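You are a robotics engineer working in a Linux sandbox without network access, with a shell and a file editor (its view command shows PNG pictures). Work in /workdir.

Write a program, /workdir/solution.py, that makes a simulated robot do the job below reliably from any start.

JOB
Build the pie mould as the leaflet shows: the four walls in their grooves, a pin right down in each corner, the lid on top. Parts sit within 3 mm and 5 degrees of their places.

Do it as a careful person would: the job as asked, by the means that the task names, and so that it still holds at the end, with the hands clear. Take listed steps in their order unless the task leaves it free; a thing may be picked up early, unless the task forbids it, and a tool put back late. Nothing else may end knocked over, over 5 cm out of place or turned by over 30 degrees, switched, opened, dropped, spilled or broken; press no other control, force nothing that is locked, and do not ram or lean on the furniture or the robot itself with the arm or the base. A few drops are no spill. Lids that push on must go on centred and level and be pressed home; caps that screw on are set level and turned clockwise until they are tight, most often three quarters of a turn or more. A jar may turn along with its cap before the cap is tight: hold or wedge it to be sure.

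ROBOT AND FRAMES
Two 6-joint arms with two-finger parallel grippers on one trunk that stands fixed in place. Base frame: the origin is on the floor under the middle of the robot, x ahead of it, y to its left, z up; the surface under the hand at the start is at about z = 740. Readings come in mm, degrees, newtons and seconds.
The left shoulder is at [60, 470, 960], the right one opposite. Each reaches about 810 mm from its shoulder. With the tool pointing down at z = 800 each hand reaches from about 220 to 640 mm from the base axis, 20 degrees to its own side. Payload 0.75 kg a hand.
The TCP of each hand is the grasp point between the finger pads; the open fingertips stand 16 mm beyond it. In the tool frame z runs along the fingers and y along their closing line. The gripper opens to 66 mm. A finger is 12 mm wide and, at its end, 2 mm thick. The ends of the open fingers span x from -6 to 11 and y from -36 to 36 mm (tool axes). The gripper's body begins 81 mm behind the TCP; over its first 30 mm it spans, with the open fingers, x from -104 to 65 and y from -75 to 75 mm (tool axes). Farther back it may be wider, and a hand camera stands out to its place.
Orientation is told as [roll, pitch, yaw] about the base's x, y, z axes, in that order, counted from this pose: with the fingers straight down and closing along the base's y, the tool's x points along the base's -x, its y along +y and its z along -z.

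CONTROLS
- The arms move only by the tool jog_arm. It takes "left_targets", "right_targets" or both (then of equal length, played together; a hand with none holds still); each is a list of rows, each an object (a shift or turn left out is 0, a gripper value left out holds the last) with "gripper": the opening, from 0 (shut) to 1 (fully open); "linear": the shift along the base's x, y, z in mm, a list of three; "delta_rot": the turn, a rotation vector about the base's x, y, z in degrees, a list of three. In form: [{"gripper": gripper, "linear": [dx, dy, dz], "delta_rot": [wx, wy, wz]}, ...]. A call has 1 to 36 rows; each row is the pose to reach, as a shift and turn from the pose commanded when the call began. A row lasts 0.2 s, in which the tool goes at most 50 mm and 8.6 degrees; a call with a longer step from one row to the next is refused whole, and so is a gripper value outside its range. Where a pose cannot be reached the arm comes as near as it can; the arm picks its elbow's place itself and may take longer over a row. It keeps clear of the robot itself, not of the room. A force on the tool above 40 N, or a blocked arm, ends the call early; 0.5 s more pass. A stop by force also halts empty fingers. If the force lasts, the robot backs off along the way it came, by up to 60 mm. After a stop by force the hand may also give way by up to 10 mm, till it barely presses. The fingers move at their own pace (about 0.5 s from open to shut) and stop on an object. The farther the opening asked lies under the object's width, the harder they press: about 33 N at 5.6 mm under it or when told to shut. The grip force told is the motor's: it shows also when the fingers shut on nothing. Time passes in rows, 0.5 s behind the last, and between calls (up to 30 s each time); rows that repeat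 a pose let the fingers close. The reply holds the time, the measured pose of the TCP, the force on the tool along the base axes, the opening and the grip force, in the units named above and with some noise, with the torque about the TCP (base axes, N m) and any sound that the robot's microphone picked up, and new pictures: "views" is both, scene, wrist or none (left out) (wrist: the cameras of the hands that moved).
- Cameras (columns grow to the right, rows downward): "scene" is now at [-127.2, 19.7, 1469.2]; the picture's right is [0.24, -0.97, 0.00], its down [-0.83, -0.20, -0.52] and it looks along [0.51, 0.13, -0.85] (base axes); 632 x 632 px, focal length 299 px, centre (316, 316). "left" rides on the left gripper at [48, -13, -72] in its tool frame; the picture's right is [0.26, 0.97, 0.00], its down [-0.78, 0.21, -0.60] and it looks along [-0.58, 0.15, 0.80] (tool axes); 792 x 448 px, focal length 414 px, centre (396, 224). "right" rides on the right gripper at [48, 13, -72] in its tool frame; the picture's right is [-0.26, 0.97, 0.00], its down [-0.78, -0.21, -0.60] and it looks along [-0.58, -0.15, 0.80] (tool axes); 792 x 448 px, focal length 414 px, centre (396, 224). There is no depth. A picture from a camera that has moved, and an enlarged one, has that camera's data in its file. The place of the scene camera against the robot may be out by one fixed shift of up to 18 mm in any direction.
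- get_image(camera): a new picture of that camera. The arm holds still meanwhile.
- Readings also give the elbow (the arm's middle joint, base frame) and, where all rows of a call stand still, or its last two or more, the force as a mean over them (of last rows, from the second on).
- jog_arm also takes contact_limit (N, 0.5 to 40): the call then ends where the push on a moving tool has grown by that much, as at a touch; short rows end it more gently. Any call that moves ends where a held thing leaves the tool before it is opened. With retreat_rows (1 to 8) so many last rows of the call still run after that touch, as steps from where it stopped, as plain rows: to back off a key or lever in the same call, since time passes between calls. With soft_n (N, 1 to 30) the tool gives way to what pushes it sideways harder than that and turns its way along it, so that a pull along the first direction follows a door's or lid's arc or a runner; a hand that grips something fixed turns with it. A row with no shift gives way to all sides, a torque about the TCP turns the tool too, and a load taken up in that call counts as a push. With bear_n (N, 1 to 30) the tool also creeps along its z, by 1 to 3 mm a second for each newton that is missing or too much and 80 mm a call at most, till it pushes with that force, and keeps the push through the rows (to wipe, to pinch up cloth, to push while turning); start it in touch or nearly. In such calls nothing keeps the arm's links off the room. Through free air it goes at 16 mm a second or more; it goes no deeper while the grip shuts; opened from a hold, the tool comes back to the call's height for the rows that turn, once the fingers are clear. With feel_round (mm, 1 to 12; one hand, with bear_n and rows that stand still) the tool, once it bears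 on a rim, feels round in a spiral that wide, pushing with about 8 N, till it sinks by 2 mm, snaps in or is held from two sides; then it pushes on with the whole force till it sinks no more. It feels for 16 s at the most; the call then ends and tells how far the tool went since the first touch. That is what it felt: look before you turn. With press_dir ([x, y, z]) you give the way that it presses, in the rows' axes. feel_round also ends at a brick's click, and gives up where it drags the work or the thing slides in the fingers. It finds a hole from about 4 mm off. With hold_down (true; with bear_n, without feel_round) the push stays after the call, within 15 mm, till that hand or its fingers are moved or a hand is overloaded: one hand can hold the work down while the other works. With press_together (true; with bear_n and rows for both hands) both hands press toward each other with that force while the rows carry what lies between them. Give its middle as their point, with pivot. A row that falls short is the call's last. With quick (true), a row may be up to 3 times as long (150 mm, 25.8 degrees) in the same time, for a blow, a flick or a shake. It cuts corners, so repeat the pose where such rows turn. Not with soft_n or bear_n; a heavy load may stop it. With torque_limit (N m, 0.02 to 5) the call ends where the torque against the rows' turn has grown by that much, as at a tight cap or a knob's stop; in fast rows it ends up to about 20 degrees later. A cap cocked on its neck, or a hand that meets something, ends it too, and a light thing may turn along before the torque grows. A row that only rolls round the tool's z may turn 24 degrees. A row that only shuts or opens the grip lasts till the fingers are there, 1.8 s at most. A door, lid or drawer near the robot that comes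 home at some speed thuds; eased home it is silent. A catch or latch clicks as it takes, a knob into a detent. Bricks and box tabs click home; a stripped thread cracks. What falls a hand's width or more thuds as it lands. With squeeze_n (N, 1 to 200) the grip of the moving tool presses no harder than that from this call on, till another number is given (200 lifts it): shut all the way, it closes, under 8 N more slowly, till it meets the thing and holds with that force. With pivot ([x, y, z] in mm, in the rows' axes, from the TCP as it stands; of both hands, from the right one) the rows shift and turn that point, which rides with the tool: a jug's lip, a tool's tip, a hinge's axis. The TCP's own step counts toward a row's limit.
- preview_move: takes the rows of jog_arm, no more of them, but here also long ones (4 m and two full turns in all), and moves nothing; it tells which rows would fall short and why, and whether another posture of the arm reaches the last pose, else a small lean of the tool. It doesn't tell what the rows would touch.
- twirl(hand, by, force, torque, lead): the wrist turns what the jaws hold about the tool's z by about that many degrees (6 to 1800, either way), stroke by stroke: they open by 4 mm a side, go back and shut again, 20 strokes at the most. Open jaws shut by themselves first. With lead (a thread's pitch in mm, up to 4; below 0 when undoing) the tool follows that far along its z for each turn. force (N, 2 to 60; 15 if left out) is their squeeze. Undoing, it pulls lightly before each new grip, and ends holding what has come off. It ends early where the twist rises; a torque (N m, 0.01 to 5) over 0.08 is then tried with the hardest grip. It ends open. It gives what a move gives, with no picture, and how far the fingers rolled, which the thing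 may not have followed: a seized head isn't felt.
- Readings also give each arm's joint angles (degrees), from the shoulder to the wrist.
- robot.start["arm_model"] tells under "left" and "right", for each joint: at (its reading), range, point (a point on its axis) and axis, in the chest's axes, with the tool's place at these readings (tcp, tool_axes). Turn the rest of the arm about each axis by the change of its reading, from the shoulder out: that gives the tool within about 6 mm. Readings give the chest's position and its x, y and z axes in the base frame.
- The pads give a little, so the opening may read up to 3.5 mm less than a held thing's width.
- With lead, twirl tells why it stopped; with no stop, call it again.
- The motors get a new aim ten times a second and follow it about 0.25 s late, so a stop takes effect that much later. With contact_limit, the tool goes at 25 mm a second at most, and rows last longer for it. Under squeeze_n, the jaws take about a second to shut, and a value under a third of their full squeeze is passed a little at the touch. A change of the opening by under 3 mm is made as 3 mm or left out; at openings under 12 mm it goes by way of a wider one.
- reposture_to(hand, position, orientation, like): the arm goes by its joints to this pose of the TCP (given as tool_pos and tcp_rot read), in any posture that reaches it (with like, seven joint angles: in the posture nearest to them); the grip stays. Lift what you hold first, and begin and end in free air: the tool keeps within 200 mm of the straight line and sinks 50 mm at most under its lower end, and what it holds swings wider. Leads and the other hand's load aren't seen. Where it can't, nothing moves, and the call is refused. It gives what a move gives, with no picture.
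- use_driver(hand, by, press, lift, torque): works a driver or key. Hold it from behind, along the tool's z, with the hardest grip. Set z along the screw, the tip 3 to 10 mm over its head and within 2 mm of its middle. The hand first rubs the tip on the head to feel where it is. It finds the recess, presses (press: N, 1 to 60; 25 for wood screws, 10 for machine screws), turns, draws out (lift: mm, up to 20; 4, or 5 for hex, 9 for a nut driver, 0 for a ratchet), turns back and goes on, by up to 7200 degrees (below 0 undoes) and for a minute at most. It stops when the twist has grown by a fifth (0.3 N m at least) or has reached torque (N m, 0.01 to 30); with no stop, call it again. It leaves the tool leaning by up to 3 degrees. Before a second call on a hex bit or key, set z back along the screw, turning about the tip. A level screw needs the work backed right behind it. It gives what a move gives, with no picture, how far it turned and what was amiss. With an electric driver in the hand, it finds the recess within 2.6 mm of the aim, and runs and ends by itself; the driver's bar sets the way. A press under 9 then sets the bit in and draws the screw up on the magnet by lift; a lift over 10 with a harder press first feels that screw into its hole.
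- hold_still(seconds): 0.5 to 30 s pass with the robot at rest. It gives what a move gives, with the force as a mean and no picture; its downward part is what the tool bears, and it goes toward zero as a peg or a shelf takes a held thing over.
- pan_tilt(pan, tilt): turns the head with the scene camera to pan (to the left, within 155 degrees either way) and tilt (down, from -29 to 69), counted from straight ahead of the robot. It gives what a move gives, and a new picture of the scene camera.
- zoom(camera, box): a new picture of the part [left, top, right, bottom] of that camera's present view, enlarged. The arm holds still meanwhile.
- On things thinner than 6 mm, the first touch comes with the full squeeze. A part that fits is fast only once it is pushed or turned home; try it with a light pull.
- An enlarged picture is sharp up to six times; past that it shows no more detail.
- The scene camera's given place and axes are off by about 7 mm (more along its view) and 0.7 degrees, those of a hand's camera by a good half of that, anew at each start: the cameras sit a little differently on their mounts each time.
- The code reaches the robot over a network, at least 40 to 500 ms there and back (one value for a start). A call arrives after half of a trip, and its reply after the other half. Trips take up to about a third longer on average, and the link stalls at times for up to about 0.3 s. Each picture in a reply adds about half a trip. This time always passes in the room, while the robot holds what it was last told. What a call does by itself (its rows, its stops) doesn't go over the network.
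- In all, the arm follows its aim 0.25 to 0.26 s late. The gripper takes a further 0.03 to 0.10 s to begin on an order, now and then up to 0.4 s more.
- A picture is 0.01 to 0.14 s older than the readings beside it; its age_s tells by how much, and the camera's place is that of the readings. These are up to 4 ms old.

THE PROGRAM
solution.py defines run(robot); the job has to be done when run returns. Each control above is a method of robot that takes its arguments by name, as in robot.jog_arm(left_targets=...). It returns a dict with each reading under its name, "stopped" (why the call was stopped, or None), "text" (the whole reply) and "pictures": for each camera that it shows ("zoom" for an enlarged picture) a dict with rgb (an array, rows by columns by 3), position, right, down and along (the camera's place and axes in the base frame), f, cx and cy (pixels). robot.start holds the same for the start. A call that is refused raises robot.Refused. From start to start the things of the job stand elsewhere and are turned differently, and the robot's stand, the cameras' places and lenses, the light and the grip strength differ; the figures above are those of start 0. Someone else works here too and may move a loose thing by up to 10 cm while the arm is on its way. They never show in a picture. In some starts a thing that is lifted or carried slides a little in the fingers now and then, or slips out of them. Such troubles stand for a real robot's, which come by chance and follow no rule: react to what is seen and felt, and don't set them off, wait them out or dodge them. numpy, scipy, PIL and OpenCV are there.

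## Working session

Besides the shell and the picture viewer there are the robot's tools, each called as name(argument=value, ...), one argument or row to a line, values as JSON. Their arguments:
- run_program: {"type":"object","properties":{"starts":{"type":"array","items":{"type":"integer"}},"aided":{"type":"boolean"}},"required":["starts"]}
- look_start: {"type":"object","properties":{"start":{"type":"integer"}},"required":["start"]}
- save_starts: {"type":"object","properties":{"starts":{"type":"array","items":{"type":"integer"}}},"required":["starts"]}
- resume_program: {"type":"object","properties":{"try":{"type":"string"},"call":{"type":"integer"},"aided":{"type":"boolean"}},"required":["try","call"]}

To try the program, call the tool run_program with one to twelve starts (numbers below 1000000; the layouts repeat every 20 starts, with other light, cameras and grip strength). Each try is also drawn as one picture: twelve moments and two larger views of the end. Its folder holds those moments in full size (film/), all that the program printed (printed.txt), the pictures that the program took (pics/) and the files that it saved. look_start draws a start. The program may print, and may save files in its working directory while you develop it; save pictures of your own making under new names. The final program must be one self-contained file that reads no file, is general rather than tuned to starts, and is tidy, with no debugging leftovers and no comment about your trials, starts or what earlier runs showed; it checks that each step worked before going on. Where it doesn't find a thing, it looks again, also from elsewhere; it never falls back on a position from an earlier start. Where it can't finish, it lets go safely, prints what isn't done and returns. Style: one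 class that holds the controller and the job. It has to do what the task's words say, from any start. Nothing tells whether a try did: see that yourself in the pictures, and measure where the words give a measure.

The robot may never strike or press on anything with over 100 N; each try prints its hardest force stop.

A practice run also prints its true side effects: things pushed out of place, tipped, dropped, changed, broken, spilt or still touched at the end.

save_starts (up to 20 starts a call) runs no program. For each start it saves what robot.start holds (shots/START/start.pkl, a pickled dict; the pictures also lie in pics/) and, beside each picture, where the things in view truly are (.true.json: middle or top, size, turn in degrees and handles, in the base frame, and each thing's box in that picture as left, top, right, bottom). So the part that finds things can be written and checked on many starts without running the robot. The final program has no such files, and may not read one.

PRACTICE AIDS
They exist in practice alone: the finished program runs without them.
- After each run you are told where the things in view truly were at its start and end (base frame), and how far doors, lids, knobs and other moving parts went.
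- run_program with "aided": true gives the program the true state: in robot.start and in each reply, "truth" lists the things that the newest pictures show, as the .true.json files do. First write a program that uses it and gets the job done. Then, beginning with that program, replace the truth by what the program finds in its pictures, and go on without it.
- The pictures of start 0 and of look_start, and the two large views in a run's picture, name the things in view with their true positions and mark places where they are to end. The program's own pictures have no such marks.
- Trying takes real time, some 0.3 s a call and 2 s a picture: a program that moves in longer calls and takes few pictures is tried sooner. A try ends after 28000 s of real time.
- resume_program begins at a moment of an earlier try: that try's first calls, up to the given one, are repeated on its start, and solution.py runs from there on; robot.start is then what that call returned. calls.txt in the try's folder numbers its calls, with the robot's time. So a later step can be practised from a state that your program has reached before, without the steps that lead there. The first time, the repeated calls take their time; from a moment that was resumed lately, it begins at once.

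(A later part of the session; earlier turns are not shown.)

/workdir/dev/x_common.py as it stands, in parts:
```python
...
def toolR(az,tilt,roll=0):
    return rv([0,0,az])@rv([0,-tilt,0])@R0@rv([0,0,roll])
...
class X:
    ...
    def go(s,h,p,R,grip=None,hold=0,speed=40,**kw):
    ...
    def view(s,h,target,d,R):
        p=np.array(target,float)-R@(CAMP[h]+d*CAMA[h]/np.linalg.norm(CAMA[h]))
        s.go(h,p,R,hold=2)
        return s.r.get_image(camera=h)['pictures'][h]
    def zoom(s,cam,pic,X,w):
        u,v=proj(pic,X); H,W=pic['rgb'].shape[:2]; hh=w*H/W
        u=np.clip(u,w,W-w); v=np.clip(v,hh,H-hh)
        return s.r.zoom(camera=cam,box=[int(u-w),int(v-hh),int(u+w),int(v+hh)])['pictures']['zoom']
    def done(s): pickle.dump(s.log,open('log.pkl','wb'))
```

View /tmp/m1.png

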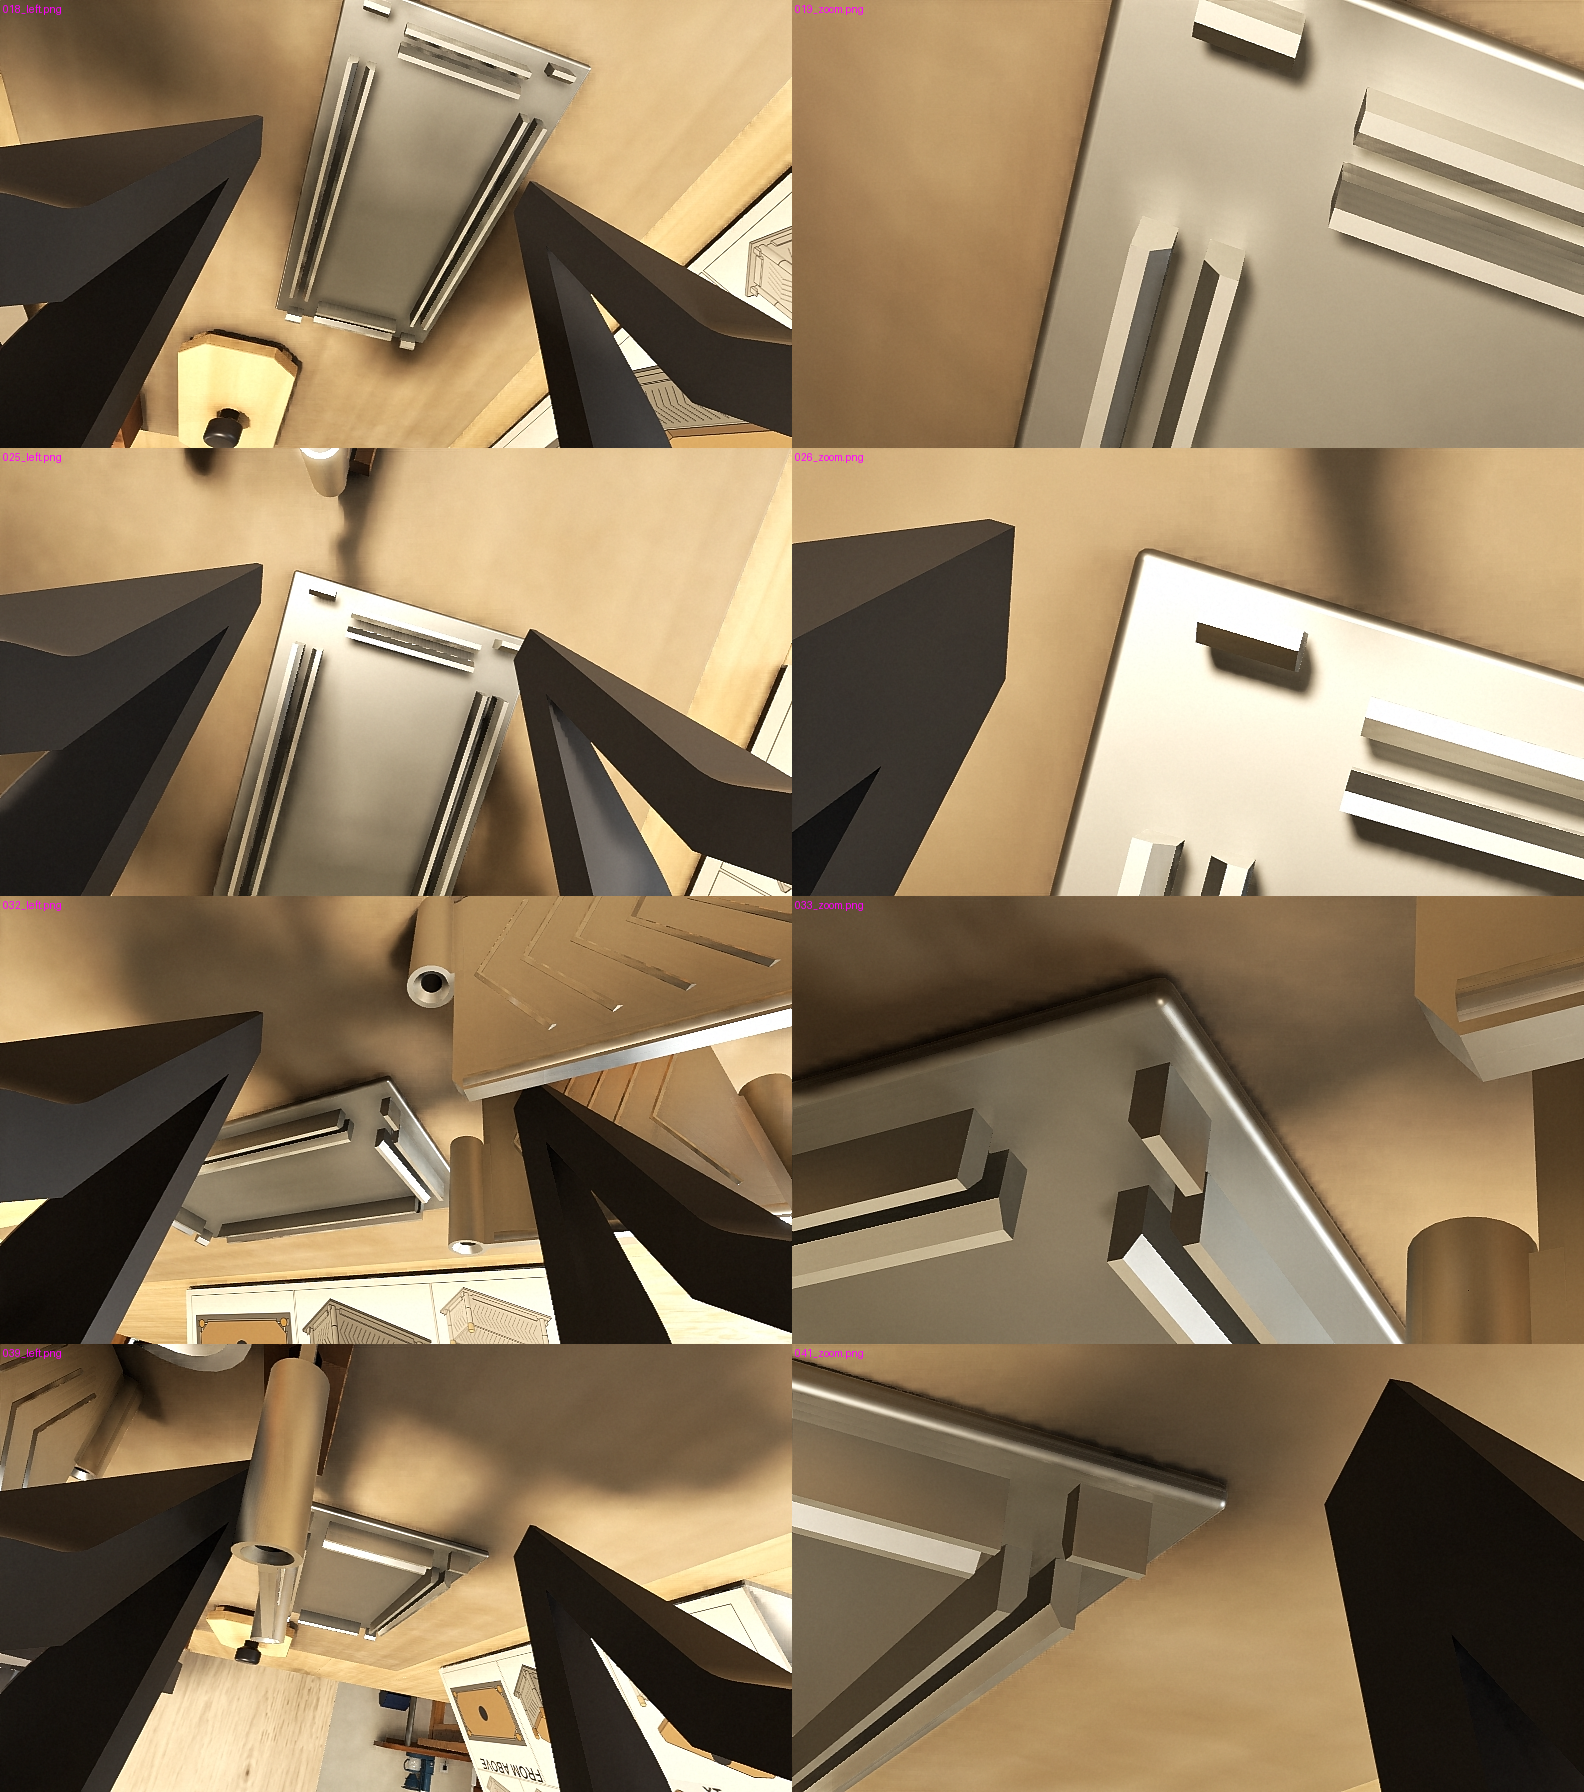

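View /tmp/m.png

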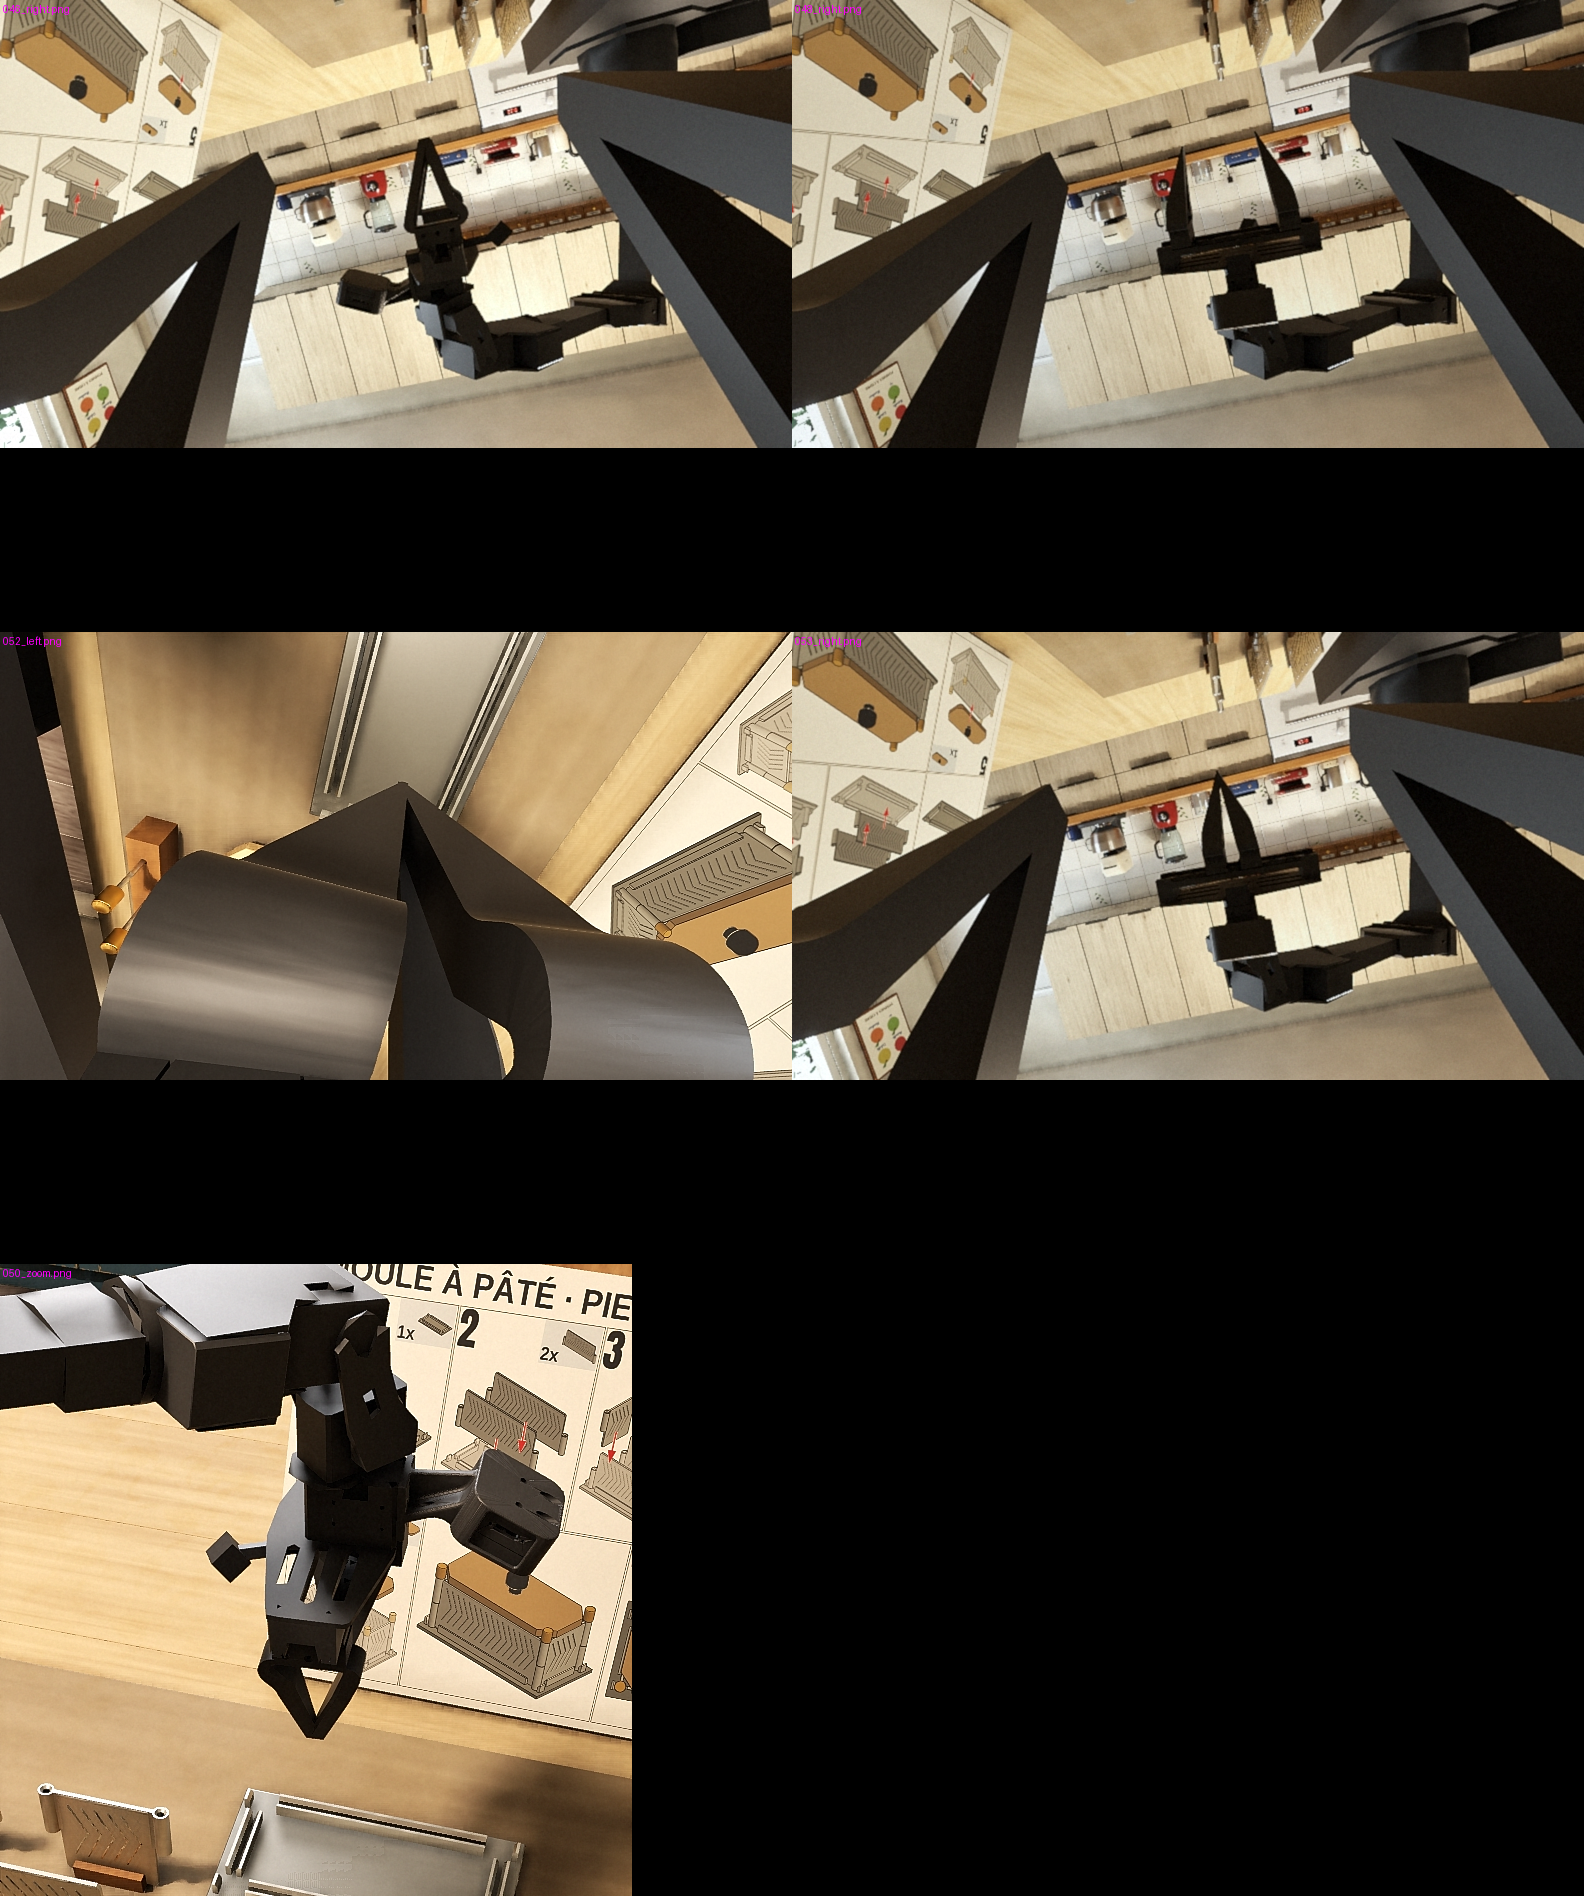

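```bash
cd /workdir; cat > dev/x2.py <<'EOF'
def run(robot):
    x=X(robot)
    B=np.array([510,130,752.])
    x.go('right',[330,-350,1000],toolR(0,0))
    def look(h,az,tilt,d,tg,zs):
        R=toolR(az,tilt,0)
        pic=x.view(h,B+tg,d,R)
        for z,w in zs: x.zoom(h,pic,B+z,w)
    look('left',0,0,260,[-105,235,40],[([-105,145,40],110),([-45,173,40],110)])
    look('left',-20,25,260,[-165,200,50],[([-165,145,40],110),([-165,235,10],110)])
    look('left',-90,-10,260,[-45,260,50],[([-45,295,40],110),([-105,320,40],110)])
    look('left',-90,20,260,[-105,300,50],[([-45,335,40],110),([-105,325,40],110)])
    look('left',-60,-30,230,[-60,235,50],[([-45,255,70],80),([-105,150,40],80)])
    x.go('left',[330,500,1050],toolR(0,0))
    x.go('right',[330,-150,1000],toolR(0,0))
    look('right',0,0,240,[-130,-235,30],[([-165,-215,50],110),([-70,-235,30],110)])
    look('right',20,25,240,[-165,-235,60],[([-165,-260,50],110),([-165,-305,40],110)])
    look('right',90,30,260,[-70,-280,40],[([-70,-325,10],110),([-70,-235,30],80)])
    look('right',60,-25,220,[-110,-260,20],[([-165,-305,40],110),([-40,-320,15],110)])
    x.go('right',[330,-480,1050],toolR(0,0))
    o=robot.get_image(camera='scene'); p=o['pictures']['scene']
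    for z,w in [([0,0,5],53),([-105,235,30],53),([-110,-235,30],53),([140,340,0],53),([140,-340,0],53),([-200,340,0],53),([-200,-340,0],53),([-30,0,0],130)]:
        x.zoom('scene',p,B+z,w)
    x.done()
EOF
cat dev/x_common.py dev/x2.py > solution.py
```

```text
(no output)
```

run_program(
  starts=[6],
)

```text
start 6: the program ran to its end; ended at 41 s after 49 calls; force stops 0; side effects: none; picture: runs/004_start6/film.png
truly, at the start (base frame, mm): long mould wall middle [345.0, 365.0, 788.0], turned -90.0 degrees; short mould wall middle [465.0, 425.0, 788.0], turned -90.0 degrees; long mould wall middle [405.0, 365.0, 788.0], turned -90.0 degrees; short mould wall middle [465.0, 303.0, 788.0], turned -90.0 degrees; corner pin middle [344.0, -40.0, 792.0], turned -90.0 degrees; corner pin middle [344.0, -85.0, 792.0], turned -90.0 degrees; corner pin middle [344.0, -131.0, 792.0], turned -90.0 degrees; corner pin middle [344.0, -175.0, 792.0], turned -90.0 degrees; wooden mould lid middle [440.0, -105.0, 773.0], turned -90.0 degrees; mould board middle [480.0, 130.0, 761.0], turned -90.0 degrees; mould base middle [510.0, 130.0, 759.0], turned -90.0 degrees
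truly, at the end (base frame, mm): long mould wall middle [345.0, 365.0, 788.0], turned -90.0 degrees; short mould wall middle [465.0, 425.0, 788.0], turned -90.0 degrees; long mould wall middle [405.0, 365.0, 788.0], turned -90.0 degrees; short mould wall middle [465.0, 303.0, 788.0], turned -90.0 degrees; corner pin middle [344.0, -40.0, 792.0], turned -90.0 degrees; corner pin middle [344.0, -85.0, 792.0], turned -90.0 degrees; corner pin middle [344.0, -131.0, 792.0], turned -90.0 degrees; corner pin middle [344.0, -175.0, 792.0], turned -90.0 degrees; wooden mould lid middle [440.0, -105.0, 773.0], turned -90.0 degrees
right go [ 330 -350 1000] err [0.2 1.2 5.2] [ 0.6  0.4 -0.3] F [7.1, 3.6, 2.2] q [23.7, -10.7, 0.0, 112.4, 0.7, 78.4, 23.8] 
left go [302.1 339.  928.1] err [-1.5  0.4  1.7] [-0.1  0.3  0. ] F [5.3, -4.7, 0.8] q [28.3, -9.9, 0.0, 126.9, 0.3, 63.2, 28.1] 
left go [194.4 357.1 881.9] err [0.3 2.3 5.8] [-0.4 -0.1 -0.3] F [4.5, -2.9, 1.3] q [55.4, -43.2, 0.0, 163.4, -21.8, 40.6, 49.5] 
left go [439.  467.7 953.9] err [-5.5 -2.1  0.7] [-0.9  2.2  0.6] F [-8.5, 0.1, -1.1] q [5.4, 7.7, 0.0, 101.3, -9.3, 74.3, -81.5] 
left go [379.  573.2 894.7] err [0.4 0.7 5. ] [-0.4  1.1 -0.3] F [1.9, 0.3, 2.9] q [-28.2, 10.2, 0.0, 111.5, 18.4, 70.3, -126.4] 
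left go [422.4 369.8 941.8] err [-3.8  2.1  0.5] [-0.8  1.2  0.4] F [-9.7, 5.6, -1.2] q [23.7, 22.2, 0.0, 87.3, -16.0, 96.1, -34.3] 
left go [ 330  500 1050] err [ 1.2 -1.1  1.4] [-0.6  0.3 -0.7] F [6.1, -0.5, 3.6] q [-6.5, -16.0, 0.0, 108.5, 0.6, 87.9, -7.3] 
right go [ 330 -150 1000] err [-2.  -4.7  3.2] [ 0.4  0.2 -0. ] F [-5.3, -7.2, -3.0] q [49.4, 11.1, 0.0, 86.6, 0.5, 82.2, 49.3] 
right go [288.7 -82.  902.1] err [ 0.4 -2.4  6.5] [ 0.7 -0.3 -0.1] F [-0.2, -0.8, 3.4] q [59.2, 21.7, 0.0, 89.4, 0.2, 68.1, 59.2] 
right go [ 211.7 -129.   882.3] err [ 1.  -2.7  2.8] [0.1 0.3 0.4] F [3.3, 8.4, -1.6] q [76.5, 4.6, 0.0, 124.2, -31.7, 41.2, 78.4] 
right go [ 414.  -307.2  858.4] err [-6.6  1.3  5.3] [0.5 2.2 0.7] F [-8.1, -0.3, 0.7] q [10.0, 15.1, 0.0, 116.3, 39.5, 52.7, -105.8] 
right go [ 368.6 -144.4  900. ] err [-2.4 -2.8  3.7] [ 0.5  1.6 -0.4] F [-8.7, -10.4, -0.4] q [48.1, 39.8, 0.0, 63.4, -3.5, 102.1, -11.9] 
right go [ 330 -480 1050] err [-0.1  1.3  2.9] [1.2 0.7 0.3] F [3.7, 0.3, -1.0] q [-2.7, -16.3, 0.0, 108.6, 1.1, 88.5, -3.1]
```

```bash
cd /workdir; ls runs/004_start6/pics/*.png | xargs -n1 basename | tr '\n' ' '; cat > dev/mont.py <<'EOF'
import sys,glob
from PIL import Image, ImageDraw
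def mont(fs,cols,out='/tmp/m.png',scale=1.0):
    ims=[Image.open(f).convert('RGB') for f in fs]
    w=max(i.width for i in ims); h=max(i.height for i in ims)
    W=Image.new('RGB',(w*cols,h*((len(ims)+cols-1)//cols)))
    for i,(im,f) in enumerate(zip(ims,fs)):
        ImageDraw.Draw(im).text((3,3),f.split('/')[-1],fill=(255,0,255))
        W.paste(im,((i%cols)*w,(i//cols)*h))
    if scale!=1: W=W.resize((int(W.width*scale),int(W.height*scale)),Image.LANCZOS)
    W.save(out)
if __name__=='__main__':
    run=glob.glob(f'/workdir/runs/{int(sys.argv[1]):03d}_*')[0]
    cols=int(sys.argv[2]); scale=float(sys.argv[3])
    al=sorted(f for f in glob.glob(f'{run}/pics/*.png') if '/000_' not in f)
    mont([al[int(a)] for a in sys.argv[4:]],cols,scale=scale)
EOF
python3 dev/mont.py 4 2 0.85 1 2 4 5 7 8 10 13
```

```text
000_left.png 000_right.png 000_scene.png 003_left.png 004_zoom.png 005_zoom.png 008_left.png 009_zoom.png 010_zoom.png 013_left.png 014_zoom.png 015_zoom.png 017_left.png 018_zoom.png 019_zoom.png 022_left.png 023_zoom.png 024_zoom.png 029_right.png 030_zoom.png 031_zoom.png 033_right.png 034_zoom.png 036_zoom.png 038_right.png 039_zoom.png 040_zoom.png 043_right.png 044_zoom.png 045_zoom.png 047_scene.png 048_zoom.png 049_zoom.png 050_zoom.png 051_zoom.png 052_zoom.png 053_zoom.png 054_zoom.png 055_zoom.png 
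```

View /tmp/m.png

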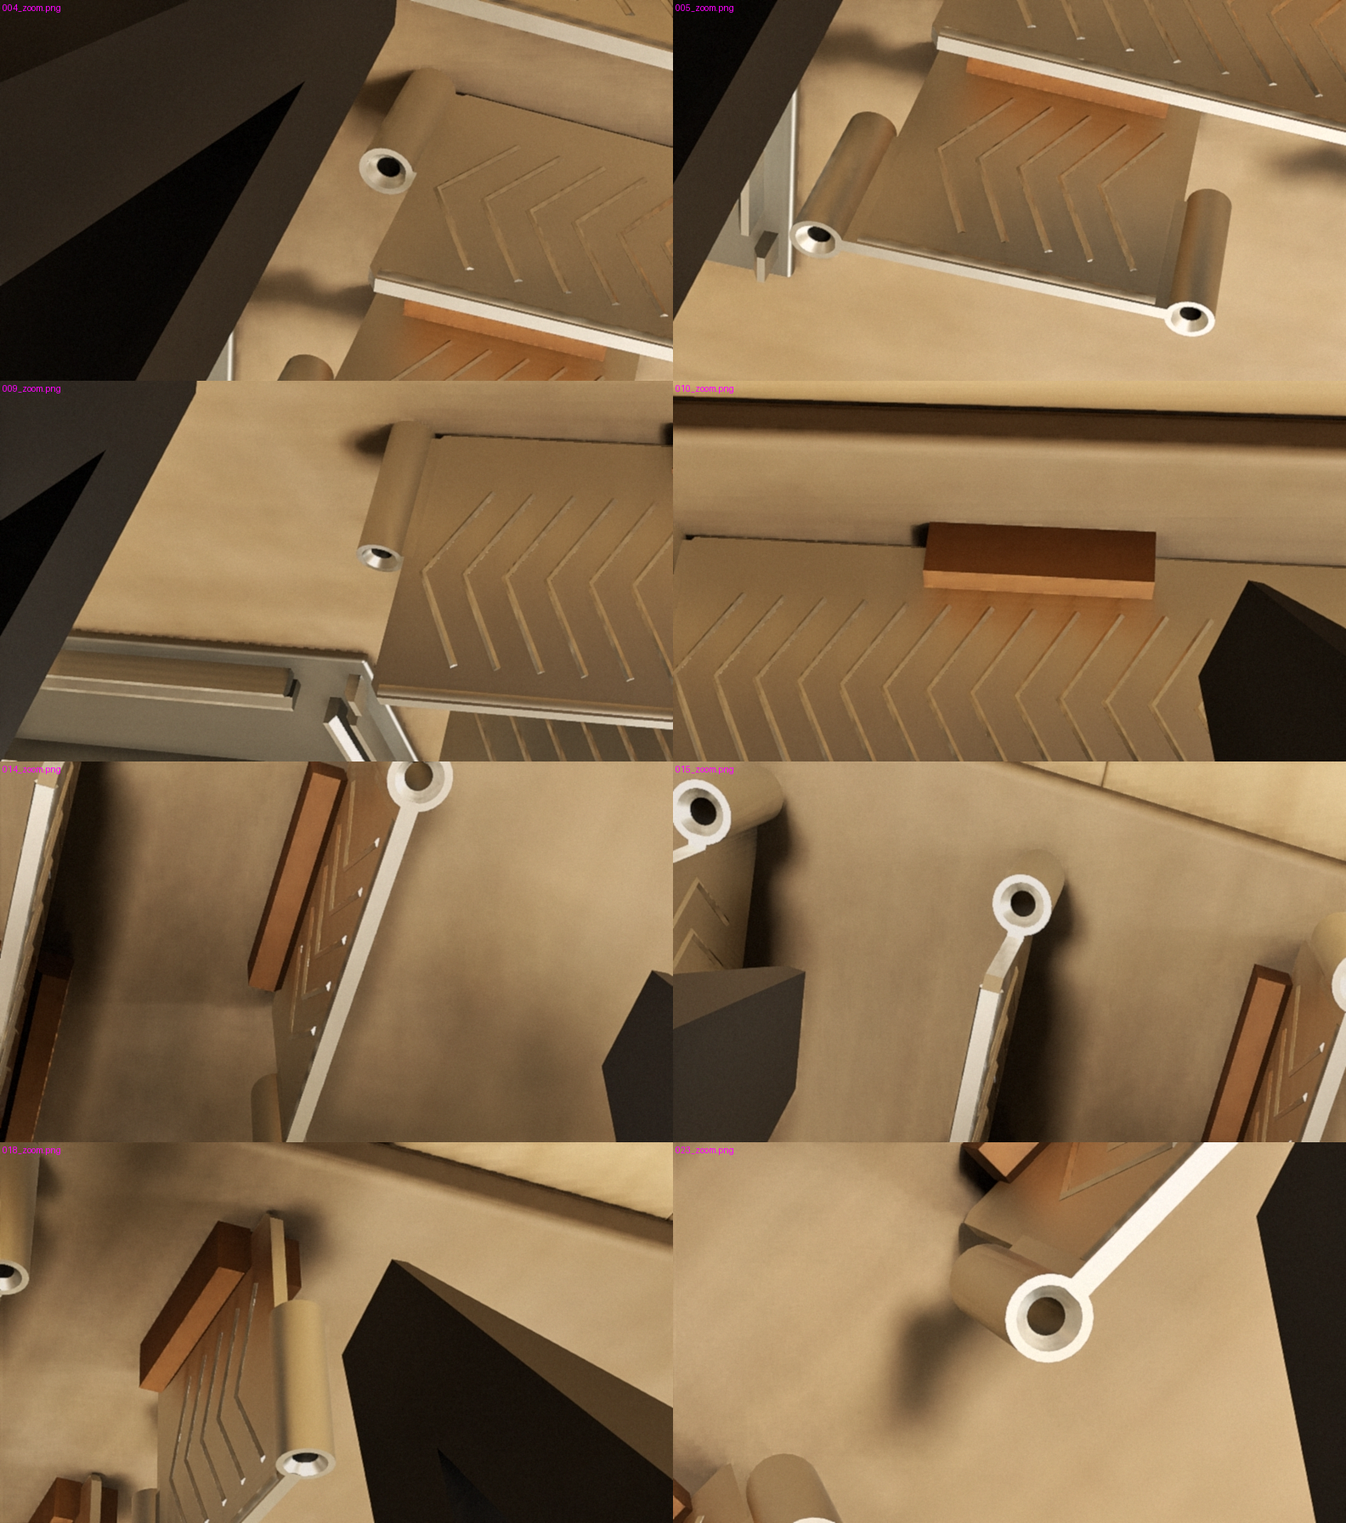

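```bash
cd /workdir; python3 dev/mont.py 4 2 0.85 15 16 19 20 22 23 25 26
```

```text
(no output)
```

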